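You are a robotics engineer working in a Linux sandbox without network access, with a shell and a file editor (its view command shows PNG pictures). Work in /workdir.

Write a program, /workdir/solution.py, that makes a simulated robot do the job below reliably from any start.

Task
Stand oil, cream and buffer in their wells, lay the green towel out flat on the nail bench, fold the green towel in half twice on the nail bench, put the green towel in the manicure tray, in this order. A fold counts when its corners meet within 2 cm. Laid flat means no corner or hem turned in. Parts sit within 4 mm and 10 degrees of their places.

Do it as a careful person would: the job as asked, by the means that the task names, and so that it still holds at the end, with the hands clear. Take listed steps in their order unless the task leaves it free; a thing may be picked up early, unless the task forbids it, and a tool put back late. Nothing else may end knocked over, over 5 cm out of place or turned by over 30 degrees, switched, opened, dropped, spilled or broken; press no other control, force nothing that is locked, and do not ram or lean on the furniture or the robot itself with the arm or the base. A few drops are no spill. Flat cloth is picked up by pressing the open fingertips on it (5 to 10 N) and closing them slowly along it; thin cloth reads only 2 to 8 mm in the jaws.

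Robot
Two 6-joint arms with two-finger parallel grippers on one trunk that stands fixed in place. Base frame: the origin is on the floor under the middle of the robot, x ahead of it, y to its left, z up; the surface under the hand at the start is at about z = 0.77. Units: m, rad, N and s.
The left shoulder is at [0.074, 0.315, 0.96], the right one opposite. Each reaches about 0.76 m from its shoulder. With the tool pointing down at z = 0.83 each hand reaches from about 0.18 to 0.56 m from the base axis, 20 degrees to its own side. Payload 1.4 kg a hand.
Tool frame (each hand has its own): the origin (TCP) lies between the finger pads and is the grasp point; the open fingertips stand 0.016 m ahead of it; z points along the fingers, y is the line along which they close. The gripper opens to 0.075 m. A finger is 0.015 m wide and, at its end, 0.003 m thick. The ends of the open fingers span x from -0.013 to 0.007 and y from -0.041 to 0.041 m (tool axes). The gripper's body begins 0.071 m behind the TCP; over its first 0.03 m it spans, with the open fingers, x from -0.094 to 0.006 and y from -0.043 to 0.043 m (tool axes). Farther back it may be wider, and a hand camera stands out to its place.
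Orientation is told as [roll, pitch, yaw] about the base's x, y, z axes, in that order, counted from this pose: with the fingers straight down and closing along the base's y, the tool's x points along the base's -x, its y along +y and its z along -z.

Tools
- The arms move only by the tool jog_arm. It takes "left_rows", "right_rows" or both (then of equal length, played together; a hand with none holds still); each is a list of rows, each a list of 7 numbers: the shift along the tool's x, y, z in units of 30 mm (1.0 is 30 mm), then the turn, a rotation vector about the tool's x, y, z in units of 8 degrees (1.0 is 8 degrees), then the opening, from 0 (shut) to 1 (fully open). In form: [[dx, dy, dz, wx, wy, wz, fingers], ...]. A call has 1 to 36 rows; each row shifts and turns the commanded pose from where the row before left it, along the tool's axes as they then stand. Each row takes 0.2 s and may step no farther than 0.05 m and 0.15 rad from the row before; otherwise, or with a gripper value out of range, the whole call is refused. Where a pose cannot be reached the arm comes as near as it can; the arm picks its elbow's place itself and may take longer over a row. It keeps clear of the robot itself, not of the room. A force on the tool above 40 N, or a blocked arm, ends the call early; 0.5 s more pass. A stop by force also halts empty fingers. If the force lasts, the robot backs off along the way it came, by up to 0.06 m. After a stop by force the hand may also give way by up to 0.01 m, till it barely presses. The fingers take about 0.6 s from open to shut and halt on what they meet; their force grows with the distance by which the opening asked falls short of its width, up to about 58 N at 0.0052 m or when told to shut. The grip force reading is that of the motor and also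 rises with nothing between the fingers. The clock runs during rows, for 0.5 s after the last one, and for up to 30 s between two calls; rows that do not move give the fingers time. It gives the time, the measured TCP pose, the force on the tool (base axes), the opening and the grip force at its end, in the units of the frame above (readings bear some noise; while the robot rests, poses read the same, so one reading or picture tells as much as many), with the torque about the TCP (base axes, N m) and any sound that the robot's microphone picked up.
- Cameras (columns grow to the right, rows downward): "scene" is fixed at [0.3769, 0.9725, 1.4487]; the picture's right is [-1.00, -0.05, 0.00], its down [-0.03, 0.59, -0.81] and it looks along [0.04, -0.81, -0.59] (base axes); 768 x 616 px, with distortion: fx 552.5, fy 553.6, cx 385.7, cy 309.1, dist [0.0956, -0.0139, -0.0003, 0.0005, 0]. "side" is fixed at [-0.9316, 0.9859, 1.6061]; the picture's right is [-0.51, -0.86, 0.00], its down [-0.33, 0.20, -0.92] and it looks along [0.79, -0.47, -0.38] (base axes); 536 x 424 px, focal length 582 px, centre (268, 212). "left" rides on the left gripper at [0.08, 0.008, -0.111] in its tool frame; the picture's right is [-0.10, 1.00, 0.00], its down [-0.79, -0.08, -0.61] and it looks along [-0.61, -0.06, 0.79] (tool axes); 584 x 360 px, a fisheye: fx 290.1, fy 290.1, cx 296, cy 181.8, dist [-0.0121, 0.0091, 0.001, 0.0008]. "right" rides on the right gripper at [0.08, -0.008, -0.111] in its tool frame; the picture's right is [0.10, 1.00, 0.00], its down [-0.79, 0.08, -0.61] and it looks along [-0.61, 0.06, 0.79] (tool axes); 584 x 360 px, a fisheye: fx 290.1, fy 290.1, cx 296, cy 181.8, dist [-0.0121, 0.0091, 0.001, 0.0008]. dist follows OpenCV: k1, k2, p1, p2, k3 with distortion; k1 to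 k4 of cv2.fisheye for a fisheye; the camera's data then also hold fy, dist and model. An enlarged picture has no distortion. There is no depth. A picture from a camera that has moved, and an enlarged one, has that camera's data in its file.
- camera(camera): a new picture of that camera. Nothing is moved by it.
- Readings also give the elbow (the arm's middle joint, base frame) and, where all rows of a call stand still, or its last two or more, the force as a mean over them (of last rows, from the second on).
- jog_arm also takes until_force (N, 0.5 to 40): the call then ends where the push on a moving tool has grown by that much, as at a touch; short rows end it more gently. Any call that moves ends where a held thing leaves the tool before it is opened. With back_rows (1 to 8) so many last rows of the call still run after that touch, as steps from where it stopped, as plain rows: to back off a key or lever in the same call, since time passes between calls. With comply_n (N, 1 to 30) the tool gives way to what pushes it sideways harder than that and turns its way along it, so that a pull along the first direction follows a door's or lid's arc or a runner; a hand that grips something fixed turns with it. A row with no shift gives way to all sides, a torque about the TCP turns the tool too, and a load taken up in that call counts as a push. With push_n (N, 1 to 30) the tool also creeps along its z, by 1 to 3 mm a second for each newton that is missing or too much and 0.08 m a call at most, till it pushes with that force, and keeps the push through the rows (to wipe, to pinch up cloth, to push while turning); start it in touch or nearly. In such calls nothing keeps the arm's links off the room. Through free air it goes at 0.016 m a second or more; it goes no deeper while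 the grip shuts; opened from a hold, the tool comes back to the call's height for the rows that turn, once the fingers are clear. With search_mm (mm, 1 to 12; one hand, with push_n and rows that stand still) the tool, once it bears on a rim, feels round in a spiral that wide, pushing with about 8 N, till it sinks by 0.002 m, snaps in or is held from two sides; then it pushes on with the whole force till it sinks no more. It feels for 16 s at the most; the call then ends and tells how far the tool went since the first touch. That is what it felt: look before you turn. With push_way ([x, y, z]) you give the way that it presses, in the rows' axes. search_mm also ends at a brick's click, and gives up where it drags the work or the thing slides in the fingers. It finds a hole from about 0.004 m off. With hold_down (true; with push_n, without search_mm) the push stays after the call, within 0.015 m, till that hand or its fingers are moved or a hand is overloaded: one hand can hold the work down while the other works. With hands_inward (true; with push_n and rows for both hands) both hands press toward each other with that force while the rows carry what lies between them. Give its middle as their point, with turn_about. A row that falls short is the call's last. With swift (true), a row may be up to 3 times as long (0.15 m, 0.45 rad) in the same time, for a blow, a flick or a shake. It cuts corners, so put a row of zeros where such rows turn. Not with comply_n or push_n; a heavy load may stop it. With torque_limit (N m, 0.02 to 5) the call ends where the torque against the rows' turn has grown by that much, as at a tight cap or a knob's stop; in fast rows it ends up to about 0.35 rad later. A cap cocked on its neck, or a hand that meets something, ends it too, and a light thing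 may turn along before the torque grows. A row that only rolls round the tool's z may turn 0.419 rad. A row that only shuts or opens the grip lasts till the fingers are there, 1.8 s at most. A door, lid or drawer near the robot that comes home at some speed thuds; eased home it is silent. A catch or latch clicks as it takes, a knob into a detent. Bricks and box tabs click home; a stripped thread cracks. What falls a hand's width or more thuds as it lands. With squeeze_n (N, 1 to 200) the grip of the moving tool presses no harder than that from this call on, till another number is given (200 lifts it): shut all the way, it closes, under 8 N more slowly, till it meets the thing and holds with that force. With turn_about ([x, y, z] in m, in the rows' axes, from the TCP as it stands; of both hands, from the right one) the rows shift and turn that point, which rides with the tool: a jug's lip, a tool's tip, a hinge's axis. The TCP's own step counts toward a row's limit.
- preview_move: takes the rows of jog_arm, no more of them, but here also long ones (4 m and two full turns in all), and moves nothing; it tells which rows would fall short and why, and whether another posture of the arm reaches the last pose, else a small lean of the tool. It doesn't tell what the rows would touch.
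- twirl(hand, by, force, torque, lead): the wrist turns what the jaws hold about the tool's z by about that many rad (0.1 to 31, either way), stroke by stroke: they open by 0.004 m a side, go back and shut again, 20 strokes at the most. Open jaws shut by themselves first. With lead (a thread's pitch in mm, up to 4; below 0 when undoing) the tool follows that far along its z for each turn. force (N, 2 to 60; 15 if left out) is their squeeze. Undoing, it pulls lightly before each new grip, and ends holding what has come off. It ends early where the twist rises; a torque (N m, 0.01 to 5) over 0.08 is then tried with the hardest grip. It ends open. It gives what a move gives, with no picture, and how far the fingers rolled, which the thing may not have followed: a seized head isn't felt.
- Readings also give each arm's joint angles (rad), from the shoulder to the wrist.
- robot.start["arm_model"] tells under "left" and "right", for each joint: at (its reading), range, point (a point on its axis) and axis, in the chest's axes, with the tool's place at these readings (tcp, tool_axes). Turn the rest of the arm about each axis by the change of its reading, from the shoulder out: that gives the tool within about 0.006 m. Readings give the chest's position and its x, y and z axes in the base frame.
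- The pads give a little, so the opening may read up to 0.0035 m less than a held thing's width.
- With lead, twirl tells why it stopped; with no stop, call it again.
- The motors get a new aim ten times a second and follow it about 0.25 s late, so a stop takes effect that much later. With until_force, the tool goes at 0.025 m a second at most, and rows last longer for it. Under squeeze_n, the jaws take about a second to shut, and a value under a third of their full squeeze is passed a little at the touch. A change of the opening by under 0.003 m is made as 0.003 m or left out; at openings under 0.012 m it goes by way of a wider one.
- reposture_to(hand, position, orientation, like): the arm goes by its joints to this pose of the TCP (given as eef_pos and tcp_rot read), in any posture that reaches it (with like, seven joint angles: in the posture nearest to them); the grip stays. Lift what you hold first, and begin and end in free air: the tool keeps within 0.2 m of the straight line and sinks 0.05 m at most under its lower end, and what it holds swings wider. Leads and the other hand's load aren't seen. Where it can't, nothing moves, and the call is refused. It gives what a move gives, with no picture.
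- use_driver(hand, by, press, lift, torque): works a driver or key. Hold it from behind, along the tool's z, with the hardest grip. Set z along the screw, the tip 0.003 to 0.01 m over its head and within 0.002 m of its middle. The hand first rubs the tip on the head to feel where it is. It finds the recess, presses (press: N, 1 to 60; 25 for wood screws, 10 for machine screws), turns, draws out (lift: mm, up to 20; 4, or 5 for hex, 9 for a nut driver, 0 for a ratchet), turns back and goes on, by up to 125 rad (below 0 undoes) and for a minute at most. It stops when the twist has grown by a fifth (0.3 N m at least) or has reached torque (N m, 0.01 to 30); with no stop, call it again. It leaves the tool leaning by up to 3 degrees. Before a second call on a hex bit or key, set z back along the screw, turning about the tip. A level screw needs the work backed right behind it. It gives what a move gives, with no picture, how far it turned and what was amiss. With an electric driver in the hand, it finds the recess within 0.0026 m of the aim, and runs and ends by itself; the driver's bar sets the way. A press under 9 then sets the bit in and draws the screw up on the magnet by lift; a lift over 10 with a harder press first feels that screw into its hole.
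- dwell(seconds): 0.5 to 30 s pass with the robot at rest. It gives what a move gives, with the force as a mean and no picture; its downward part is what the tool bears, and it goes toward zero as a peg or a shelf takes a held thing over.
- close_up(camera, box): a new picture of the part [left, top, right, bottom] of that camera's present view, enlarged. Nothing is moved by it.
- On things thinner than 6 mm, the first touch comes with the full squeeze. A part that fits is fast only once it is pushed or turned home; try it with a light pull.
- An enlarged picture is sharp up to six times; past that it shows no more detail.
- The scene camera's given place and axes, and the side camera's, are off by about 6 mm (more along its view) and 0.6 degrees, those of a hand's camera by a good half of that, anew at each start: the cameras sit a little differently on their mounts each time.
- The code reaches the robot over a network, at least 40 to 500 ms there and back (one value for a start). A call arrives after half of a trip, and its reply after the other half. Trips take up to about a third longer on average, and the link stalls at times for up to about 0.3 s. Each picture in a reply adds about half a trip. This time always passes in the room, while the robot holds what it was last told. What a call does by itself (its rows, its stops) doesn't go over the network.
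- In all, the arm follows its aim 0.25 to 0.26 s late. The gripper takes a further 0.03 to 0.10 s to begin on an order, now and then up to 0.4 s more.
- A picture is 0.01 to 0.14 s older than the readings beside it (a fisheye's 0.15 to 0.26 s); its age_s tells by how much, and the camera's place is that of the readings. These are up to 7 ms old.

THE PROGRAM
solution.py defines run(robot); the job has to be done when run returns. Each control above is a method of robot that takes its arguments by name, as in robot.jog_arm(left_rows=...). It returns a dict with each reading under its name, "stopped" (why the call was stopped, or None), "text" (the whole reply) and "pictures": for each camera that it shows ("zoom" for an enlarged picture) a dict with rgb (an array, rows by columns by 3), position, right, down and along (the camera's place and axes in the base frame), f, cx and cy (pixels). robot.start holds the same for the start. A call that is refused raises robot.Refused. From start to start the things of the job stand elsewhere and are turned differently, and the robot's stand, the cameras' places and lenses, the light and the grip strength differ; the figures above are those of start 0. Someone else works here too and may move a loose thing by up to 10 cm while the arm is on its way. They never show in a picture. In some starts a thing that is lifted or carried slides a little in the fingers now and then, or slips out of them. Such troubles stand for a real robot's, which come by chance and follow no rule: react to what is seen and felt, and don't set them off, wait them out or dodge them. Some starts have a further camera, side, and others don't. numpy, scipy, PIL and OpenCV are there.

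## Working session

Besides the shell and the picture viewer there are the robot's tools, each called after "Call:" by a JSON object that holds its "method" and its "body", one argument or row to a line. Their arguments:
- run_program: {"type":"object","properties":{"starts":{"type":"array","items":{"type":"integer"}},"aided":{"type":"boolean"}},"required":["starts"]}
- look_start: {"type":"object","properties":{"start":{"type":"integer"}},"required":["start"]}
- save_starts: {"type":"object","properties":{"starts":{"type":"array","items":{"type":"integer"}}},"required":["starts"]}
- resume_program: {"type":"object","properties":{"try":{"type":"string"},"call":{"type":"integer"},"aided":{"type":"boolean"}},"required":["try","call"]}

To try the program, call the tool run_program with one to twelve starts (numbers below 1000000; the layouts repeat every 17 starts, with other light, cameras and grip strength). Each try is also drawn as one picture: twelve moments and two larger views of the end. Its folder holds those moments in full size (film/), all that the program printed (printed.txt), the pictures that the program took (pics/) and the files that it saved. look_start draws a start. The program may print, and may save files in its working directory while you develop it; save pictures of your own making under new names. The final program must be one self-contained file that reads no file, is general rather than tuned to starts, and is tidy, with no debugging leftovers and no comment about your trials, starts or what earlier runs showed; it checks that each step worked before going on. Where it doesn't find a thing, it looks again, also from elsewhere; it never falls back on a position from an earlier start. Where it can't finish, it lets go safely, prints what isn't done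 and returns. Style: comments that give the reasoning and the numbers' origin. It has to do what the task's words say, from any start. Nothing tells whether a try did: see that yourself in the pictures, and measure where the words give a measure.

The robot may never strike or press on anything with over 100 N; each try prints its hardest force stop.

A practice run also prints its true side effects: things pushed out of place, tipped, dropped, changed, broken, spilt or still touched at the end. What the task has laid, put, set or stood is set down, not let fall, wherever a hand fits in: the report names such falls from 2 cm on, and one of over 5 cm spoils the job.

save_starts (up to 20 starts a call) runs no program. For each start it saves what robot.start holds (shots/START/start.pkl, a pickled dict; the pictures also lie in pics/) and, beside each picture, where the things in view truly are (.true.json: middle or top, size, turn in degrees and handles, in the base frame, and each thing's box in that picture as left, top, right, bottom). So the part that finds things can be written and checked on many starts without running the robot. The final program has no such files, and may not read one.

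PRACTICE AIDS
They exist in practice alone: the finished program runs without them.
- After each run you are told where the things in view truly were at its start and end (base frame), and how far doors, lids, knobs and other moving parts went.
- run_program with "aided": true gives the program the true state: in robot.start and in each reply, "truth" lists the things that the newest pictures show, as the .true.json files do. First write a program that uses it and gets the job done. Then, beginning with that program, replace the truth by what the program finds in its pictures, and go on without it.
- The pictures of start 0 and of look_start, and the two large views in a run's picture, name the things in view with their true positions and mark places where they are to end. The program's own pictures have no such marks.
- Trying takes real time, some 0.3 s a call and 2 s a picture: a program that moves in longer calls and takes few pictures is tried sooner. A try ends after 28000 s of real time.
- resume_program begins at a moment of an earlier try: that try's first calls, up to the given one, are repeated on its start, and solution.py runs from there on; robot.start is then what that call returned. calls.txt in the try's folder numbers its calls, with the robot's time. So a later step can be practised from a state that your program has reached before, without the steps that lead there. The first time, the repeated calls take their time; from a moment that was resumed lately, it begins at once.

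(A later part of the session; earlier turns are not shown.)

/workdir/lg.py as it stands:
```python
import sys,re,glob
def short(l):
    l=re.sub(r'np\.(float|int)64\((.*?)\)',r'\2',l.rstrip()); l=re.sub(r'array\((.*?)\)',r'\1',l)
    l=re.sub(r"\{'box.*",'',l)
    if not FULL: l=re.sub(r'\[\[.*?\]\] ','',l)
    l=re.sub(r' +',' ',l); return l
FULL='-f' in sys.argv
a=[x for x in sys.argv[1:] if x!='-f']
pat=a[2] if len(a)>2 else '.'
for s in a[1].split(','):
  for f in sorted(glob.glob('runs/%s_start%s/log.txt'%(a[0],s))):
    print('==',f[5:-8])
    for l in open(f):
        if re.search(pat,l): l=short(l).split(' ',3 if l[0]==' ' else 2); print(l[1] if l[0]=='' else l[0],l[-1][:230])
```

```bash
cd /workdir; ls; wc -l src/*; python3 lg.py 017 1,2,3,10,12,15 'hung|drag|corner|took|length|laid|hangs|apex|angle|TROU|stopped' -f | cut -c1-220
```

```text
__pycache__
an1.py
an2.py
an3.py
an4.py
an5.py
an6.py
build.sh
cache
fake.py
fit1.pkl
lg.py
pics
runs
rv.py
sh2.py
shots
showsn.py
solution.py
src
start0
sv.py
t_items.py
t_loc.py
t_oil.py
t_s2.py
t_shape.py
t_sight.py
t_tray.py
tools.py
v
    77 src/a_head.py
   225 src/b_arm.py
   186 src/c_rig.py
   115 src/d_view.py
   169 src/e_tray.py
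   114 src/f_cal.py
    37 src/g_bench.py
   296 src/g_items.py
    70 src/h_cloth.py
   178 src/i_pinch.py
   159 src/j_spread.py
    20 src/x_arm.py
   115 src/x_dev.py
    39 src/x_exp.py
    19 src/x_fr.py
    52 src/x_lib.py
     0 src/x_none.py
    12 src/x_p1.py
     9 src/x_run.py
    77 src/x_vis.py
  1969 total
== 017_start1
21.9 #14 took [('right', 6.4)] [[464, -366, 3], [297, -426, 3], [348, -434, 58], [522, -520, 35]] open 0.23 top 0.838
28.2 #15 hung 0.14 6.2 [[384, 47, 175], [409, -8, 318], [405, 0, 458], [468, 81, 210]] open 0.08 top 1.294
32.7 #16 dragged [[349, -164, 4], [346, -347, 3], [359, -468, 35], [486, -169, 3]] open 0.41 top 0.814
42.3 #22 corner right [ 476.3 -171. ] true off 9.6 pinch off [ 0. -32.] taken [ -1.4 -56. ]
55.4 #30 took [('right', 4.2)] [[349, -164, 4], [345, -347, 3], [378, -516, 7], [484, -206, 7]] open 0.43 top 0.819
61.2 #31 hung 0.14 4.2 [[390, 56, 253], [483, 64, 46], [439, -41, 166], [437, 45, 499]] open 0.14 top 1.284
65.7 #32 dragged [[246, -300, -37], [524, -106, 6], [324, -143, 3], [417, -447, 23]] open 0.48 top 0.816
71.4 #34 length 402.3
76.1 #37 corner left [498. -70.5] true off 43.7 pinch off [ -7. -31.] taken [-14.3 -53. ]
88.4 #45 took [('left', 6.2)] [[236, -301, -39], [518, -99, 7], [342, -135, 3], [418, -421, 9]] open 0.47 top 0.836
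92.5 #47 hangs 357.3 [[239, -239, 61], [237, 123, 253], [164, 19, 177], [274, -266, 279]] open 0.29 top 1.074
96.8 #48 laid out [[311, -238, 3], [521, 114, 3], [406, 11, 7], [565, -272, 20]] open 0.62 top 0.823
103.1 #52 apex [ 23.7 -137.1] [232.2 -44.8]
103.1 #52 angle [ 323. -244.5] 101 true off 11.8
106.0 #53 stopped: ['row 8 (row 8: the arm would meet the other arm; short by 0.01 m and 0.07 rad)']
106.0 #54 corner left [ 320. -246.] true off 10.7 pinch off [31. 12.] taken [50.6 18.8]
107.6 #55 stopped: ['row 1 (row 1: the arm would meet the other arm; short by 0.007 m and 0.017 rad)']
108.5 #56 stopped: ['row 1 (row 1: the arm would meet the other arm; short by 0.028 m and 0.052 rad)']
109.4 #57 stopped: ['row 1 (row 1: the arm would meet the other arm; short by 0.041 m and 0.087 rad)']
116.1 #61 took [('left', 0.0)] [[314, -238, 3], [498, 134, 3], [407, 6, 8], [567, -277, 20]] open 0.64 top 0.814
117.8 #62 stopped: ['row 2 (row 2: the arm would meet the other arm; short by 0.017 m and 0.017 rad)']
117.8 #63 corner left [ 317. -249.] true off 11.7 pinch off [36. 13.] taken [59.7 21.2]
119.4 #64 stopped: ['row 1 (row 1: the arm would meet the other arm; short by 0.032 m and 0.017 rad)']
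120.3 #65 stopped: ['row 1 (row 1: the arm would meet the other arm; short by 0.029 m and 0.017 rad)']
121.2 #66 stopped: ['row 1 (row 1: the arm would meet the other arm; short by 0.034 m and 0.017 rad)']
127.8 #70 took [('left', 0.0)] [[315, -239, 3], [498, 134, 3], [408, 4, 8], [568, -278, 20]] open 0.64 top 0.814
129.1 #71 stopped: ['row 2 (row 2: the arm would meet the other arm; short by 0.03 m and 0.087 rad)']
129.1 #72 corner left [ 318.5 -247.5] true off 9.4 pinch off [44. 13.] taken [71.8 22.6]
130.5 #73 stopped: stopped in row 1 (left hand): the arm was blocked (hand on the other arm); the commanded pose is now the measured one
131.4 #74 stopped: ['row 1 (row 1: the arm would meet the other arm; short by 0.005 m and 0.0 rad)']
132.3 #75 stopped: ['row 1 (row 1: the arm would meet the other arm; short by 0.044 m and 0.035 rad)']
138.7 #79 took [('left', 0.0)] [[315, -239, 3], [498, 134, 3], [408, 4, 8], [568, -279, 19]] open 0.64 top 0.814
138.7 #79 TROUBLE the towel does not come up in the fingers ['run', '<genexpr>', 'take_short_hem', 'pinch']
== 017_start2
26.8 #14 took [('right', 12.5)] [[447, -162, 3], [323, -239, 3], [343, -252, 58], [544, -274, 75]] open 0.21 top 0.858
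32.7 #15 hung 0.14 9.9 [[451, 204, 399], [474, 159, 327], [432, 120, 436], [383, 206, 326]] open 0.09 top 1.319
37.4 #16 dragged [[399, -248, 3], [338, -228, 6], [358, -365, 45], [373, -160, 4]] open 0.26 top 0.835
47.7 #22 corner right [ 374.3 -159. ] true off 0.8 pinch off [ 0. -32.] taken [ -1.4 -56. ]
61.7 #30 took [('right', 4.2)] [[400, -246, 3], [327, -228, 6], [356, -390, 4], [379, -191, 5]] open 0.29 top 0.832
68.2 #31 hung 0.14 4.2 [[488, 228, 300], [398, 141, 50], [438, 175, 121], [422, 196, 463]] open 0.14 top 1.270
73.0 #32 dragged [[458, -138, 21], [367, 78, 5], [429, 18, 8], [419, -296, 27]] open 0.44 top 0.810
78.2 #34 length 405.4
82.8 #37 corner left [369. 73.5] true off 4.9 pinch off [ 0. -33.] taken [ -1.4 -57. ]
99.2 #43 took [('left', 5.2)] [[461, -131, 21], [365, 45, 17], [429, 14, 27], [426, -276, 32]] open 0.42 top 0.814
103.1 #45 hangs 360.4 [[345, -9, 148], [268, 220, 266], [338, 138, 72], [280, -119, 261]] open 0.26 top 1.064
108.2 #46 laid out [[501, -8, 3], [562, 219, 18], [392, 123, 3], [579, -117, 38]] open 0.41 top 0.822
121.2 #50 apex [86.3 87.4] [ 182.5 -265.9]
121.2 #50 angle [394.8 112.5] 105 true off 9.0
139.9 #57 corner right [394.5 122.2] true off 3.0 pinch off [34. -2.] taken [58. -2.]
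158.0 #64 took [('right', 4.7)] [[500, -3, 3], [644, 235, 3], [449, 139, 19], [649, -149, 3]] open 0.50 top 0.820
162.7 #65 hung 0.14 4.7 [[443, 175, 21], [427, 89, 279], [447, 184, 472], [445, 144, 90]] open 0.11 top 1.268
167.4 #66 dragged [[409, 103, 7], [531, -161, 3], [413, -310, 13], [361, -76, 3]] open 0.51 top 0.801
172.5 #68 length 427.7
177.2 #71 corner left [411. 100.5] true off 3.4 pinch off [ 0. -34.] taken [ -1.4 -58. ]
189.8 #77 stopped: stopped in row 4 (left hand): the held thing left the tool; the commanded pose is now the measured one
189.8 #77 took [('left', 0.0)] [[406, 100, 9], [531, -156, 3], [414, -291, 12], [363, -69, 3]] open 0.49 top 0.800
191.5 #79 corner left [408.8 99. ] true off 3.3 pinch off [ 0. -40.] taken [ -1.7 -68.9]
203.0 #85 took [('left', 4.2)] [[396, 58, 14], [531, -150, 3], [414, -291, 13], [366, -64, 3]] open 0.46 top 0.810
206.9 #87 hangs 382.7 [[261, 215, 260], [331, 15, 148], [275, -143, 257], [289, 138, 80]] open 0.25 top 1.063
211.6 #88 laid out [[553, 217, 14], [502, 8, 2], [591, -127, 36], [397, 139, 3]] open 0.39 top 0.829
218.4 #92 apex [ 93. 101.5] [ 177.2 -275.4]
218.4 #92 angle [401.4 126.6] 113 true off 12.9
235.7 #99 corner right [402. 138.] true off 4.2 pinch off [32. 0.] taken [56. 0.]
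249.6 #107 took [('right', 3.9)] [[564, 254, 25], [499, 19, 2], [567, -118, 23], [448, 150, 18]] open 0.38 top 0.817
254.4 #108 hung 0.14 3.6 [[482, 119, 306], [409, 210, 26], [366, 156, 99], [428, 187, 473]] open 0.12 top 1.273
259.1 #109 dragged [[527, -144, 3], [394, 102, 11], [324, -34, 3], [406, -307, 17]] open 0.47 top 0.813
264.4 #111 length 429.0
269.1 #114 corner left [397.5 100.5] true off 4.1 pinch off [ 0. -33.] taken [ -1.4 -57. ]
282.3 #121 took [('left', 4.2)] [[529, -143, 3], [391, 72, 20], [325, -29, 3], [404, -288, 12]] open 0.43 top 0.816
286.3 #123 hangs 384.0 [[315, -2, 110], [267, 218, 268], [242, 171, 95], [276, -128, 263]] open 0.30 top 1.069
291.2 #124 laid out [[456, -6, 3], [560, 217, 17], [406, 171, 3], [581, -123, 41]] open 0.40 top 0.834
303.5 #128 apex [158.5 -93.9] [111.4 -83.1]
303.5 #128 angle [466.9 -68.8] 172 true off 64.4
320.6 #135 corner right [406.5 170.2] true off 0.8 pinch off [31. -7.] taken [ 53.4 -13. ]
332.5 #140 stopped: stopped in row 12 (right hand): the held thing left the tool; the commanded pose is now the measured one
340.7 #143 took [('right', 4.4)] [[454, 20, 3], [583, 252, 3], [465, 187, 24], [520, -183, 27]] open 0.42 top 0.821
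345.1 #144 hung 0.14 4.4 [[451, 174, 14], [426, 122, 265], [447, 190, 465], [381, 228, 98]] open 0.10 top 1.258
349.8 #145 dragged [[480, 97, 3], [490, -130, 19], [416, -313, 12], [362, -14, 5]] open 0.46 top 0.799
354.9 #147 length 432.0
359.7 #150 corner left [483. 96.] true off 3.7 pinch off [ -1. -34.] taken [ -2.4 -58. ]
377.7 #157 took [('left', 4.2)] [[463, 58, 4], [493, -121, 19], [415, -293, 10], [364, -5, 5]] open 0.43 top 0.802
381.6 #159 hangs 387.0 [[253, 212, 259], [321, 46, 199], [279, -138, 258], [235, 136, 44]] open 0.30 top 1.057
386.7 #160 laid out [[552, 208, 14], [578, 42, 3], [565, -136, 9], [343, 143, 5]] open 0.51 top 0.810
393.1 #164 apex [61.8 49.3] [ 197.4 -228.5]
393.1 #164 angle [370.2 74.3] 181 true off 73.2
409.4 #171 corner right [342. 145.5] true off 3.3 pinch off [34. -3.] taken [58. -3.]
427.1 #178 took [('right', 4.9)] [[573, 252, 10], [578, 43, 3], [519, -194, 42], [384, 153, 16]] open 0.52 top 0.812
427.1 #178 TROUBLE the towel does not hang open ['run']
== 017_start3
20.3 #14 took [('right', 9.0)] [[490, -346, 3], [345, -425, 2], [381, -453, 84], [590, -519, 12]] open 0.24 top 0.856
26.3 #15 hung 0.14 8.6 [[482, 42, 187], [439, -2, 313], [428, -17, 432], [545, -17, 251]] open 0.13 top 1.297
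30.5 #16 dragged [[468, -205, 3], [404, -344, 3], [407, -466, 55], [550, -285, 3]] open 0.32 top 0.840
38.2 #22 corner right [ 487.5 -199.5] true off 19.9 pinch off [ 0. -32.] taken [ -1.4 -56. ]
47.3 #28 took [('right', 7.0)] [[467, -238, 12], [399, -331, 3], [415, -523, 3], [553, -277, 3]] open 0.35 top 0.821
52.7 #29 hung 0.14 6.4 [[487, 28, 449], [483, 44, 122], [554, 35, 136], [470, 51, 444]] open 0.08 top 1.283
56.9 #30 dragged [[442, -452, 13], [432, -124, 29], [590, -146, 28], [464, -416, 21]] open 0.42 top 0.822
62.3 #32 length 341.0
75.9 #39 corner right [ 429. -120.] true off 3.6 pinch off [ 12. -38.] taken [ 10.6 -62. ]
89.7 #45 took [('right', 6.7)] [[440, -442, 14], [428, -156, 33], [591, -147, 29], [464, -400, 16]] open 0.43 top 0.825
94.7 #46 hung 0.14 6.4 [[540, -18, 155], [450, 28, 465], [411, -2, 327], [543, 8, 69]] open 0.12 top 1.286
98.9 #47 dragged [[487, -192, 3], [440, -446, 25], [471, -269, 23], [474, -59, 3]] open 0.50 top 0.815
104.3 #49 length 407.5
108.9 #52 corner left [476.3 -64.5] true off 5.1 pinch off [ -3. -33.] taken [ -4.4 -57. ]
123.1 #58 took [('left', 5.1)] [[490, -194, 3], [438, -425, 22], [472, -268, 23], [474, -110, 21]] open 0.46 top 0.821
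126.7 #60 hangs 362.5 [[310, -34, 74], [298, -269, 272], [397, -239, 83], [301, 81, 252]] open 0.28 top 1.066
130.8 #61 laid out [[418, -59, 11], [586, -275, 30], [461, -259, 7], [584, 75, 5]] open 0.50 top 0.821
141.7 #65 apex [ 122.6 -124. ] [135.8 -58.9]
141.7 #65 angle [ 473. -240.] 103 true off 21.7
157.8 #72 corner right [421.5 -51.8] true off 8.1 pinch off [33. 0.] taken [57. 0.]
173.2 #79 took [('right', 5.1)] [[463, -63, 10], [712, -278, 3], [464, -259, 8], [627, 105, 3]] open 0.56 top 0.810
178.6 #80 hung 0.14 4.5 [[483, 37, 457], [427, 45, 105], [469, 19, 16], [556, 82, 252]] open 0.13 top 1.250
183.0 #81 dragged [[448, -452, 21], [400, -217, 3], [486, -33, 3], [477, -238, 19]] open 0.44 top 0.809
188.4 #83 length 437.3
193.3 #86 corner left [489. -39.] true off 6.6 pinch off [ 0. -33.] taken [ -1.4 -57. ]
202.2 #91 stopped: stopped in row 12 (left hand): the held thing left the tool; the commanded pose is now the measured one
204.6 #94 took [('left', 2.2)] [[443, -431, 16], [404, -211, 3], [502, -86, 30], [479, -234, 19]] open 0.39 top 0.817
206.9 #95 stopped: stopped in row 4 (left hand): the held thing left the tool; the commanded pose is now the measured one
206.9 #95 TROUBLE the towel slipped from the fingers ['run', '<genexpr>', 'take_short_hem', 'lay_outward', 'stretched', 'carry']
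== 017_start10
23.4 #14 took [('right', 7.6)] [[573, -269, 3], [405, -307, 3], [432, -346, 57], [621, -391, 55]] open 0.21 top 0.857
29.3 #15 hung 0.14 7.5 [[534, 82, 197], [519, 50, 317], [517, 33, 430], [585, 12, 303]] open 0.11 top 1.322
34.0 #16 dragged [[488, -169, 3], [424, -323, 10], [462, -433, 27], [574, -310, 3]] open 0.34 top 0.840
42.3 #22 corner right [ 512.3 -160.5] true off 25.2 pinch off [ -2. -33.] taken [ -3.4 -57. ]
53.8 #29 took [('right', 3.4)] [[487, -169, 18], [419, -324, 12], [466, -470, 3], [573, -309, 3]] open 0.39 top 0.824
59.3 #30 hung 0.14 3.4 [[508, 12, 413], [587, 35, 110], [538, 24, 105], [534, 136, 422]] open 0.10 top 1.295
63.8 #31 dragged [[494, -412, 3], [591, -65, 3], [564, -129, 8], [494, -339, 38]] open 0.35 top 0.820
69.3 #33 length 364.9
94.0 #40 corner right [585. -69.] true off 7.6 pinch off [ -1. -32.] taken [ -2.4 -56. ]
105.1 #47 took [('right', 4.3)] [[433, -370, 3], [611, -93, 27], [564, -127, 9], [503, -322, 15]] open 0.38 top 0.835
110.0 #48 hung 0.14 4.3 [[502, -6, 188], [539, 80, 478], [539, 13, 242], [579, 108, 64]] open 0.15 top 1.289
114.2 #49 dragged [[490, -205, 4], [544, -398, 21], [448, -291, 3], [568, -26, 7]] open 0.46 top 0.821
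119.7 #51 length 387.3
123.7 #54 corner left [568.5 -33. ] true off 7.8 pinch off [ -8. -32.] taken [-15.3 -54. ]
137.8 #60 took [('left', 5.0)] [[491, -203, 4], [553, -363, 25], [448, -291, 3], [575, -79, 30]] open 0.41 top 0.833
141.9 #62 hangs 342.3 [[361, 9, 61], [372, -226, 259], [294, -195, 70], [355, 103, 256]] open 0.34 top 1.064
146.1 #63 laid out [[497, 11, 4], [670, -228, 17], [431, -205, 5], [653, 110, 12]] open 0.57 top 0.822
152.1 #67 apex [ 28.4 -131.6] [234.4 -39.2]
152.1 #67 angle [ 431. -208.5] 98 true off 3.5
152.1 #67 TROUBLE the left hand finds no pinch there ['run', '<genexpr>', 'take_short_hem', 'pinch', 'grasp']
== 017_start12
24.0 #14 took [('right', 5.9)] [[516, -241, 3], [362, -263, 3], [391, -267, 69], [583, -408, 21]] open 0.23 top 0.841
30.2 #15 hung 0.12 4.8 [[453, 156, 188], [453, 143, 346], [457, 122, 455], [505, 78, 235]] open 0.08 top 1.300
34.7 #16 dragged [[381, -41, 9], [372, -257, 10], [442, -338, 55], [505, -171, 3]] open 0.40 top 0.829
43.7 #22 corner right [385. -45.5] true off 6.4 pinch off [ 1. -33.] taken [ -0.4 -57. ]
57.3 #31 took [('right', 3.9)] [[380, -70, 13], [370, -258, 8], [449, -391, 3], [505, -170, 3]] open 0.44 top 0.814
63.3 #32 hung 0.12 3.9 [[470, 166, 474], [500, 167, 160], [544, 136, 67], [538, 212, 310]] open 0.09 top 1.288
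67.9 #33 dragged [[453, -322, 14], [507, 15, 28], [538, 40, 46], [580, -126, 15]] open 0.38 top 0.816
73.0 #35 length 384.9
77.5 #38 corner left [537.8 61.5] true off 4.0 pinch off [ -1. -35.] taken [ -2.4 -59. ]
86.6 #42 stopped: stopped in row 12 (left hand): the held thing left the tool; the commanded pose is now the measured one
94.0 #45 took [('left', 4.5)] [[459, -296, 13], [480, 15, 9], [538, 17, 27], [580, -125, 13]] open 0.38 top 0.823
98.0 #47 hangs 339.9 [[299, -125, 263], [208, 132, 90], [293, 214, 267], [374, 70, 198]] open 0.34 top 1.067
102.5 #48 laid out [[600, -115, 22], [382, 110, 12], [580, 211, 20], [601, 80, 13]] open 0.46 top 0.826
113.7 #52 apex [37.2 70.8] [ 225.3 -235.1]
113.7 #52 angle [388.9 99.9] 113 true off 11.2
129.9 #59 corner right [376.5 117. ] true off 10.1 pinch off [34. -2.] taken [58. -2.]
142.5 #67 took [('right', 4.2)] [[581, -121, 25], [427, 125, 20], [603, 244, 13], [602, 80, 13]] open 0.48 top 0.817
147.2 #68 hung 0.12 4.2 [[414, 192, 87], [475, 174, 469], [423, 119, 311], [521, 161, 17]] open 0.14 top 1.268
151.8 #69 dragged [[350, 26, 3], [458, -318, 18], [339, -186, 1], [616, 78, 17]] open 0.59 top 0.819
156.8 #71 length 432.7
161.4 #74 corner left [630. 79.5] true off 14.1 pinch off [ 0. -32.] taken [ -1.4 -56. ]
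174.9 #82 took [('left', 0.0)] [[350, 26, 3], [454, -297, 15], [338, -186, 1], [618, 75, 11]] open 0.58 top 0.816
176.5 #84 corner left [620.3 73.5] true off 2.6 pinch off [ 0. -37.] taken [ -1.7 -65.9]
189.8 #92 took [('left', 2.5)] [[351, 26, 3], [455, -297, 15], [338, -186, 1], [607, 41, 18]] open 0.57 top 0.816
194.0 #94 hangs 387.7 [[265, 133, 71], [315, -129, 267], [218, -64, 145], [290, 232, 287]] open 0.32 top 1.085
198.3 #95 laid out [[344, 136, 2], [597, -133, 17], [424, -84, 10], [579, 229, 33]] open 0.55 top 0.832
205.0 #99 apex [ 80.8 -117.6] [175.5 -61.4]
205.0 #99 angle [432.5 -88.5] 65 true off 6.1
210.4 #101 corner left [425. -94.5] true off 10.2 pinch off [31. 1.] taken [54.1 -0.7]
219.6 #105 stopped: stopped in row 12 (left hand): the held thing left the tool; the commanded pose is now the measured one
227.0 #108 took [('left', 4.8)] [[344, 104, 2], [606, -137, 18], [483, -108, 23], [569, 257, 22]] open 0.56 top 0.828
230.0 #109 stopped: ['row 10 (row 10: the arm would meet the other arm; short by 0.018 m and 0.035 rad)']
230.0 #109 TROUBLE a move with the towel was stopped ['run', 'take_long_hem', 'lay_outward', 'stretched', 'carry']
== 017_start15
20.1 #11 stopped: stopped in row 5 (right hand): the held thing left the tool; the commanded pose is now the measured one
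23.6 #14 took [('right', 10.6)] [[367, -269, 3], [221, -283, -24], [264, -343, 88], [486, -414, 23]] open 0.27 top 0.858
28.9 #15 hung 0.14 9.9 [[385, 34, 421], [354, -19, 317], [347, -49, 448], [403, 95, 340]] open 0.16 top 1.300
33.6 #16 dragged [[391, -369, 3], [291, -353, 5], [308, -507, 53], [392, -286, 5]] open 0.26 top 0.825
57.9 #22 corner right [ 387. -288.] true off 4.3 pinch off [ 0. -33.] taken [ -1.4 -57. ]
74.0 #28 took [('right', 5.3)] [[388, -367, 3], [283, -357, 3], [298, -544, 3], [393, -329, 16]] open 0.28 top 0.829
79.9 #29 hung 0.14 5.1 [[336, 11, 268], [425, -44, 43], [359, 10, 129], [366, 30, 475]] open 0.13 top 1.270
84.4 #30 dragged [[238, -304, 2], [411, -73, 7], [386, -124, 9], [368, -453, 20]] open 0.50 top 0.809
90.3 #32 length 401.5
95.9 #35 corner left [417. -76.5] true off 7.1 pinch off [ 0. -33.] taken [ -1.4 -57. ]
110.2 #43 took [('left', 4.6)] [[238, -304, 2], [419, -124, 31], [408, -150, 45], [370, -428, 12]] open 0.47 top 0.825
114.3 #45 hangs 356.5 [[172, -244, 80], [196, 70, 262], [189, 42, 277], [224, -275, 269]] open 0.39 top 1.074
119.2 #46 laid out [[305, -256, 3], [491, 77, 23], [488, 50, 38], [519, -276, 11]] open 0.58 top 0.815
126.0 #50 apex [ 61.6 -138. ] [194.7 -38.7]
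126.0 #50 angle [ 312.5 -259.5] 94 true off 8.0
128.6 #51 stopped: ['row 4 (row 4: the arm would meet the other arm; short by 0.007 m and 0.035 rad)']
128.6 #52 corner left [ 308. -261.] true off 6.7 pinch off [32. 11.] taken [51.7 17.7]
131.2 #53 stopped: ['row 3 (row 3: the arm would meet the other arm; short by 0.006 m and 0.017 rad)']
149.5 #60 took [('left', 4.6)] [[355, -264, 16], [473, 96, 11], [590, 56, 3], [520, -277, 10]] open 0.67 top 0.812
152.5 #61 stopped: ['row 10 (row 10: the arm would meet the other arm; short by 0.015 m and 0.0 rad)']
152.5 #61 TROUBLE a move with the towel was stopped ['run', 'take_long_hem', 'lay_outward', 'stretched', 'carry']
```

```bash
cd /workdir; cat src/j_spread.py
```

```text
class Spreader:
    """Lays the towel out flat, with its long sides along the bench.

    Whatever the towel hangs from, its lowest point is a true corner, and when it is then drawn down onto the bench
    that corner trails, flat and free. So each lay hands over a corner to pinch for the next.
    """

    LEFT = np.array([0.0, 1.0])

    def __init__(self, hands):
        self.hands, self.rig, self.bench = hands, hands.rig, hands.bench

    def grab(self):
        """Take the heap anywhere with the right hand, well inside its outline."""
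        hands, arm, home = self.hands, self.rig.right, self.bench.place(0.08, -0.15)[:2]
        seen = hands.overview()
        xy = seen.plan.xy[seen.mask].mean(0) if seen.area > 0.004 else self.bench.place(0.12, -0.25)[:2]
        for _ in range(3):
            cloth = hands.survey({arm: xy})
            if cloth.area < 0.004:
                raise Lost("the towel is not in sight")
            deep = cloth.plan.xy[cloth.inside > min(0.035, 0.9 * cloth.inside.max())]
            xy, R = hands.grasp(arm, cloth, deep[np.argmin(np.linalg.norm(deep - home, axis=1))], 0.05, self.LEFT)
            arm.grip = 0.05 / 0.075
            self.rig.travel({arm: hands.pose(at(xy, BENCH_Z + 0.1), R)}, height=0.9, rest=2)
            # Someone may have moved it while the arm was on its way.
            if cloth.plan.value(Cloth([self.rig.look(arm)]).inside, xy) > 0.015 and hands.take({arm: (xy, R, (0, 0))}, 0.008):
                hands.holding[arm] = np.zeros(2)
                return
        raise Lost("the towel does not come up in the fingers")

    def drag(self):
        """Hang the towel from the right hand and draw it down to the right. Returns the way to its trailing end."""
        arm, place = self.rig.right, self.bench.place
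        # It hangs as far to the left as the arm gets, and comes down in front of the extractor.
        v = next((v for v in np.arange(0.14, 0, -0.02)
                  if arm.least_lean(place(0.13, v, 0.49), arm.outward(place(0.13, v)), most=1.5) is not None), 0.0)
        top, end = place(0.13, v, 0.49), place(0.10, max(v - 0.5, -0.41), 0.02)
        self.hands.carry({arm: [(arm.tip() + [0, 0, 0.12], arm.yaw()), (top, None)]}, 0.25, rest=3)
        log(' hung', round(v, 2), mm(arm.gap), tw())
        self.hands.carry({arm: [(end, 0.0)]})
        log(' dragged', tw())
        return unit((top - end)[:2])

    def trailing(self, arm, near, pointing, yaw=None):
        """Look for the corner that trails this way, at about this place."""
        cloth = self.hands.survey({arm: near[:2]}, yaw=yaw)
        return cloth, cloth.extreme(pointing, near[:2], 0.22)

    def change_corner(self, near, pointing):
        """Let go of the towel and take it with the right hand by a trailing corner."""
        hands, arm = self.hands, self.rig.right
        hands.release(list(hands.holding), 0.04)
        self.rig.park(self.rig.left)
        cloth, corner = self.trailing(arm, near, pointing)
        hands.pinch(cloth, {arm: (corner, pointing, -np.array(pointing))})

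    def lay_outward(self, span, depth, far, middle=0.0):
        """Draw the towel, which hangs so deep, over the bench's edge and down: the edge combs its lower end back."""
        reach = min(depth + 0.035, far)
        self.hands.stretched(span, [(0.08, 0.12), (0.06, depth + 0.05), (-0.035, depth + 0.05)], 0.2, 3, middle)
        log(' hangs', mm(span), tw(), snap(self.rig, 'hang', None, [self.bench.place(a, b, c) for a in (-.1, .2) for b in (-.25, .25) for c in (0, depth + 0.05)]))
        self.hands.stretched(span, [(-0.035, depth - 0.03), (0.1, depth - 0.07), (reach, 0.025 + 1.2 * (depth + 0.035 - reach)),
                                    (reach, 0.025)], middle=middle)
        log(' laid out', tw())

    def take_short_hem(self):
        """With a corner in the right hand, get its neighbour on the short hem into the left.

        With the opposite corner in the left hand the other two hang down as flaps, and then trail when laid. The one
        nearer to the right hand ends its short hem, and the other flap cannot lie across that hem.
        """
        hands, (left, right), place = self.hands, self.rig.arms, self.bench.place
        pointing = self.drag()
        grip = right.tip()
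        cloth, corner = self.trailing(left, grip[:2] + 0.38 * pointing, pointing)
        log(' length', mm(dist(corner, grip[:2])))
        # Much less than the diagonal means that the towel is caught in itself, or is not held at a corner.
        if dist(corner, grip[:2]) < 0.375:
            self.change_corner(corner - 0.03 * pointing, pointing)
            return False
        hands.carry({right: [(grip + at(0.025 * pointing, 0), 0.0)]})
        hands.pinch(cloth, {left: (corner, pointing, -pointing)})
        self.lay_outward(dist(corner, grip[:2]) - 0.045, LONG * SHORT / np.hypot(LONG, SHORT), 0.26)
        hands.release([left])
        cloth, corner = self.trailing(left, place(0.09, 0.0), [-1, -0.4], yaw=-0.3)
        hem = right.tip()[:2] - corner
        log(' apex', mm(corner - place(0, 0)[:2]), mm(hem))
        if not (cloth.is_corner(corner) and hem[0] > 0.17 and np.linalg.norm(hem) < 0.27):
            self.change_corner(place(0.08, 0.0), [-1, 0])
            return False
        hands.pinch(cloth, {left: (corner, [-1, -0.4], hem)})
        return True

    def take_long_hem(self):
        """Lay the towel down from its short hem and move the left hand on to the trailing corner on the right.

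        It is longer than the hands can reach, so its upper end is left in a fold.
        """
        hands, (left, right), place = self.hands, self.rig.arms, self.bench.place
        self.lay_outward(dist(left.tip(), right.tip()), LONG - 0.025, 0.25, middle=0.055)
        hands.release([left])
        hands.carry({right: [(place(0.22, -0.08, 0.12), 0.0), (place(0.18, -0.23, 0.12), 0.0)]})
        log(' aside', tw())
        cloth, corner = self.trailing(left, place(0.09, 0.03), [-1, -0.5], yaw=-0.3)
        cloth.is_corner(corner)
        hands.pinch(cloth, {left: (corner, [-1, -0.5], [1, -0.5])})

    def take_near_hem(self, cloth):
        pointing = {arm: np.array([-1.0, arm.side]) for arm in self.rig.arms}
        corners = {arm: cloth.extreme(pointing[arm]) for arm in pointing}
        self.hands.pinch(cloth, {arm: (corners[arm], pointing[arm], corners[self.rig.other(arm)] - corners[arm])
                                 for arm in corners})

    def lay_inward(self):
        """Hang the towel over the place of its far hem and draw it down toward the robot."""
        hands = self.hands
        hands.stretched(hands.span(LONG), [(0.1, 0.15), (0.25, SHORT + 0.03), (0.345, SHORT + 0.02)], 0.2, rest=3)
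        log(' hangs', tw())
        # A shallow descent at the touch drags the lower hem a little, so that it cannot curl under.
        hands.stretched(hands.span(LONG), [(0.27, SHORT - 0.035), (0.13, 0.12), (0.04, 0.02), (0.035, 0.006)], 0.12)
        log(' down', [mm(a.tip()) for a in self.rig.arms], tw())
        hands.release(self.rig.arms, hands.OPENING, 1.0)

    def inspect(self):
        return self.hands.survey({arm: self.bench.place(0.09, 0.17 * arm.side) for arm in self.rig.arms}, yaw=0.0)

    @staticmethod
    def is_flat(cloth):
        """A corner or hem that is turned in leaves a gap in the rectangle, or makes it short."""
        corners = cloth.rectangle()
        sides = dist(corners[0], corners[1]), dist(corners[1], corners[2])
        log('inspect', mm(sides), 'short', mm(cloth.shortfall(corners)), 'area %.3f' % (cloth.area / LONG / SHORT), tw())
        return abs(sides[0] - LONG) < 0.012 and abs(sides[1] - SHORT) < 0.01 and cloth.shortfall(corners) < 0.009

    def run(self):
        """One attempt. Returns the towel lying flat."""
        self.grab()
        pointing = self.drag()
        self.change_corner(self.rig.right.tip()[:2] + 0.27 * pointing, pointing)
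        if not any(self.take_short_hem() for _ in range(4)):
            raise Lost("the towel does not hang open")
        self.take_long_hem()
        for lay in range(6):
            # Each hem in turn gets to hang free and to trail.
            if lay % 2:
                self.lay_inward()
            else:
                self.lay_outward(self.hands.span(LONG), SHORT - 0.012, 0.3)
                self.hands.release(self.rig.arms)
            cloth = self.inspect()
            if self.is_flat(cloth):
                return cloth
            if cloth.area < 0.7 * LONG * SHORT:
                break
            self.take_near_hem(cloth)
        raise Lost("the towel does not lie flat")
```

```bash
cd /workdir; cat src/i_pinch.py
```

```text
# ------------------------------------------------------------------------------------- handling the towel

class Hands:
    """The moves that the work on the towel is made of. Places are those of the fingertips."""

    EMPTY = 0.0012      # shut on nothing the jaws read 0; each layer of towel adds 1.8 mm
    MOST_LEAN = 0.75    # rad: with the tips on the bench, more lean would bring the camera within 2 cm of it
    PRESS = 0.014       # the arm gives about 2 mm to a newton, so this much lag is the 5 to 10 N a pinch needs
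    OPENING = 0.048     # the towel is too stiff to buckle between fingers much closer than this

    def __init__(self, rig, bench, solids):
        self.rig, self.bench, self.solids = rig, bench, solids
        self.holding = {}   # for each arm that holds the towel: where it was pinched, from the corner

    @staticmethod
    def pose(tip, R):
        return np.asarray(tip) - R @ TIP, R

    def survey(self, places, z=CLOTH_Z, yaw=None):
        """Look at a place on the bench with each of these arms, from 0.3 m above it."""
        goals = {}
        for arm, xy in places.items():
            arm.grip, goals[arm] = 1.0, arm.view_of(xy, arm.outward(xy) if yaw is None else yaw)
        self.rig.travel(goals, rest=2)
        return Cloth([self.rig.look(arm) for arm in goals], z)

    def overview(self):
        """The towel as the scene camera sees it, with the arms out of the way."""
        self.rig.park()
        return Cloth([self.rig.look(None, [self.bench.place(u, v) for u in (-0.05, 0.42) for v in (-0.55, 0.3)])])

    def grasp(self, arm, cloth, point, opening, chord, margin=0.007):
        """A pinch as near to a point as both fingertips still stand on the towel, closing along a chord if it can."""
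        around = point + Plan((-0.06, -0.06), (0.06, 0.06), 0.001).xy.reshape(-1, 2)
        options = []
        for turn in np.radians(np.arange(-60, 61, 15)):
            yaw = wrap(heading(chord) + np.pi / 2 + turn - arm.outward(point), np.pi) + arm.outward(point)
            tips = [around + k * way(yaw + np.pi / 2) * (opening / 2 + 0.002) for k in (-1, 0, 1)]
            inside = np.min([np.minimum(cloth.plan.value(cloth.inside, xy), xy[:, 0] - self.bench.edge - 0.004)
                             for xy in tips], 0)
            far = np.linalg.norm(around - point, axis=1) + (inside < margin)
            xy = around[np.argmin(far)]
            for lean in np.arange(0, self.MOST_LEAN, 0.025) if far.min() < 1 else ():
                poses = [self.pose(at(xy + shift * unit(chord), BENCH_Z + h), aim(yaw, lean))
                         for shift in (0, opening / 2 + 0.01) for h in (-0.01, 0.1)]
                if min(arm.room(*pose) for pose in poses) > 0.02:
                    if clearance(hand_points(poses[0][0] + 0.01 * UP, poses[0][1], opening), self.solids) > 0.004:
                        options.append((far.min() + 0.02 * lean + 0.03 * abs(turn), xy, aim(yaw, lean)))
                    break
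        if not options:
            raise Lost("the %s hand finds no pinch there" % arm.name)
        return min(options, key=lambda option: option[0])[1:]

    def pinch(self, cloth, wanted):
        """Pinch up the towel at corners.

        wanted gives for each arm the corner, the way it points, and the way the towel will be stretched from it.
        """
        rig = self.rig
        for attempt in range(3):
            opening = self.OPENING + 0.01 * attempt
            todo = {arm: want for arm, want in wanted.items() if arm not in self.holding}
            above = {}
            for arm, (corner, _, chord) in todo.items():
                xy, R = self.grasp(arm, cloth, corner, opening, chord)
                arm.grip, above[arm] = opening / 0.075, self.pose(at(xy, BENCH_Z + 0.07), R)
            rig.travel(above, height=0 if attempt else 0.92, rest=2)
            plans, offsets = {}, {}
            for arm, (corner, pointing, chord) in todo.items():
                near = Cloth([rig.look(arm)])
                corner = near.extreme(pointing, corner, 0.06)
                xy, R = self.grasp(arm, near, corner, opening, chord)
                # The finger on the towel's side stays put and the other one sweeps the corner toward it.
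                sweep = unit(R[:2, 1]) * np.dot(R[:2, 1], unit(chord)) * opening / 2
                plans[arm], offsets[arm] = (xy, R, sweep * SWEEP), xy + sweep - corner
                log(' corner', arm.name, mm(corner), 'true off', mm(off_corner(corner)), 'pinch off', mm(xy - corner), 'taken', mm(offsets[arm]))
            self.holding.update({arm: offsets[arm] for arm in self.take(plans)})
            if all(arm in self.holding for arm in wanted):
                return
        raise Lost("the towel does not come up in the fingers")

    def take(self, plans, press=PRESS, z=CLOTH_Z):
        """Press the open fingertips on the towel, shut them slowly and lift a little. Returns the arms that hold it.

        plans gives for each arm the place, the tool's axes, and how far the hand moves while it shuts.
        """
        rig = self.rig
        poses = lambda height: {arm: self.pose(at(xy, z + height), R) for arm, (xy, R, _) in plans.items()}
        rig.move(poses(0.015), speed=0.12)
        rig.settle(poses(0.015), 0.003, 2)
        self.press(poses(0), press)
        for a in plans: log(' press', a.name, mm(a.tip() - at(plans[a][0], BENCH_Z)), a.force, 'lean %.0f yaw %.0f open %.0f' % (np.degrees(a.lean()), np.degrees(a.yaw()), a.gap * 1000))
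        commands, grips = {}, {}
        for arm, (_, _, sweep) in plans.items():
            p, R = arm.pose()
            step = arm.solve(p + at(sweep, 0), R) - arm.q
            commands[arm] = [arm.command + step * t for t in np.linspace(0, 1, 13)[1:]]
            grips[arm] = np.linspace(arm.grip, 0.05, 13)[1:]
        rig.play(commands, grips) if SWEEP else rig.fingers({arm: 0.0 for arm in plans}, rows=6)
        for _ in range(3):
            if not rig.fingers({arm: 0.0 for arm in plans}):
                break
        for a in plans: log(' shut', a.name, mm(a.tip() - at(plans[a][0], BENCH_Z)), mm(a.gap), snap(rig, 'shut', a))
        rig.move({arm: self.pose(arm.tip() + [0, 0, 0.03], R) for arm, (_, R, _) in plans.items()}, speed=0.1)
        log(' took', [(a.name, mm(a.gap)) for a in plans], tw())
        return [arm for arm in plans if arm.gap > self.EMPTY]

    def press(self, poses, lag):
        """Go down until each tool trails its command by this much, wherever the surface turns out to be."""
        paths = {arm: [arm.solve(p + [0, 0, z], R) for z in np.linspace(0.011, -lag, 6)] for arm, (p, R) in poses.items()}
        self.rig.follow(paths, free=False)
        depth = {arm: lag for arm in poses}
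        for _ in range(3):
            more = {}
            for arm, (p, R) in poses.items():
                missing = lag - (arm.pose()[0][2] - (p[2] - depth[arm]))
                if missing > 0.003:
                    step = arm.solve(p - [0, 0, depth[arm] + missing], R) - arm.solve(p - [0, 0, depth[arm]], R)
                    more[arm], depth[arm] = [arm.command + step] * 2, depth[arm] + missing
            if not more or self.rig.play(more):
                return

    def carry(self, routes, speed=0.2, rest=1):
        """Move the fingertips through places, each given with the yaw wanted there (None: the arm's own line)."""
        goals = {}
        for arm, route in routes.items():
            goals[arm], p0, yaw0, lean0 = [], arm.tip(), arm.yaw(), arm.lean()
            for leg, (p1, yaw1) in enumerate(route):
                yaw1 = yaw0 + wrap((arm.outward(p1) if yaw1 is None else yaw1) - yaw0)
                for t in np.linspace(0, 1, 7)[1:]:
                    tip = p0 + t * (np.asarray(p1) - p0)
                    R = arm.tool_at(tip, yaw0 + t * (yaw1 - yaw0), lean0 * (1 - t) * (leg == 0))
                    goals[arm].append(self.pose(tip, R))
                p0, yaw0 = np.asarray(p1), yaw1
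        stopped = self.rig.move(goals, speed=speed, rest=rest)
        if any(arm.gap < self.EMPTY for arm in self.holding):
            raise Lost("the towel slipped from the fingers")
        if stopped:
            raise Lost("a move with the towel was stopped")

    def span(self, length):
        """The distance between the hands at which a hem of this length, held at its corners, is just taut."""
        return length - sum(np.linalg.norm(offset) for offset in self.holding.values())

    def stretched(self, span, stations, speed=0.15, rest=1, middle=0.0):
        """Carry the towel through places (u, h) with the hands side by side, so far apart."""
        # Beyond 0.18 m from the bench's middle a hand would meet the extractor or the tray.
        self.carry({arm: [(self.bench.place(u, middle + arm.side * min(span / 2, 0.18), h), 0.0) for u, h in stations]
                    for arm in self.rig.arms}, speed, rest)

    def release(self, arms, opening=0.026, sweep=0.0):
        """Open the fingers and lift them clear. With a sweep of 1 the inner finger stays where it is."""
        rig, commands, grips = self.rig, {}, {}
        for arm in arms:
            p, R = arm.pose()
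            step = arm.solve(p + sweep * SWEEP * R[:, 1] * R[1, 1] * arm.side * opening / 2, R) - arm.q
            commands[arm] = arm.lead([arm.q + step * t for t in np.linspace(0, 1, 6)[1:]])
            grips[arm] = np.linspace(0, opening / 0.075, 6)[1:]
            self.holding.pop(arm, None)
        if rig.play(commands, grips):
            rig.fingers({arm: opening / 0.075 for arm in arms})
        rig.move({arm: rig.raised(arm, *arm.pose(), arm.pose()[0][2] + 0.07) for arm in arms}, speed=0.15)

    def put_down(self):
        """Lower whatever is still held onto the middle of the bench and let go."""
        self.holding = {arm: np.zeros(2) for arm in self.rig.arms if self.EMPTY < arm.gap < 0.03 and arm.grip < 0.1}
        arms = list(self.holding)
        if len(arms) == 1:
            self.rig.park(self.rig.other(arms[0]))
        try:
            if arms:
                self.carry({arm: [(self.bench.place(0.14, 0.12 * arm.side, 0.03), None)] for arm in arms})
        except Lost:
            pass    # it is being let go anyway
        if arms:
            self.release(arms)
```

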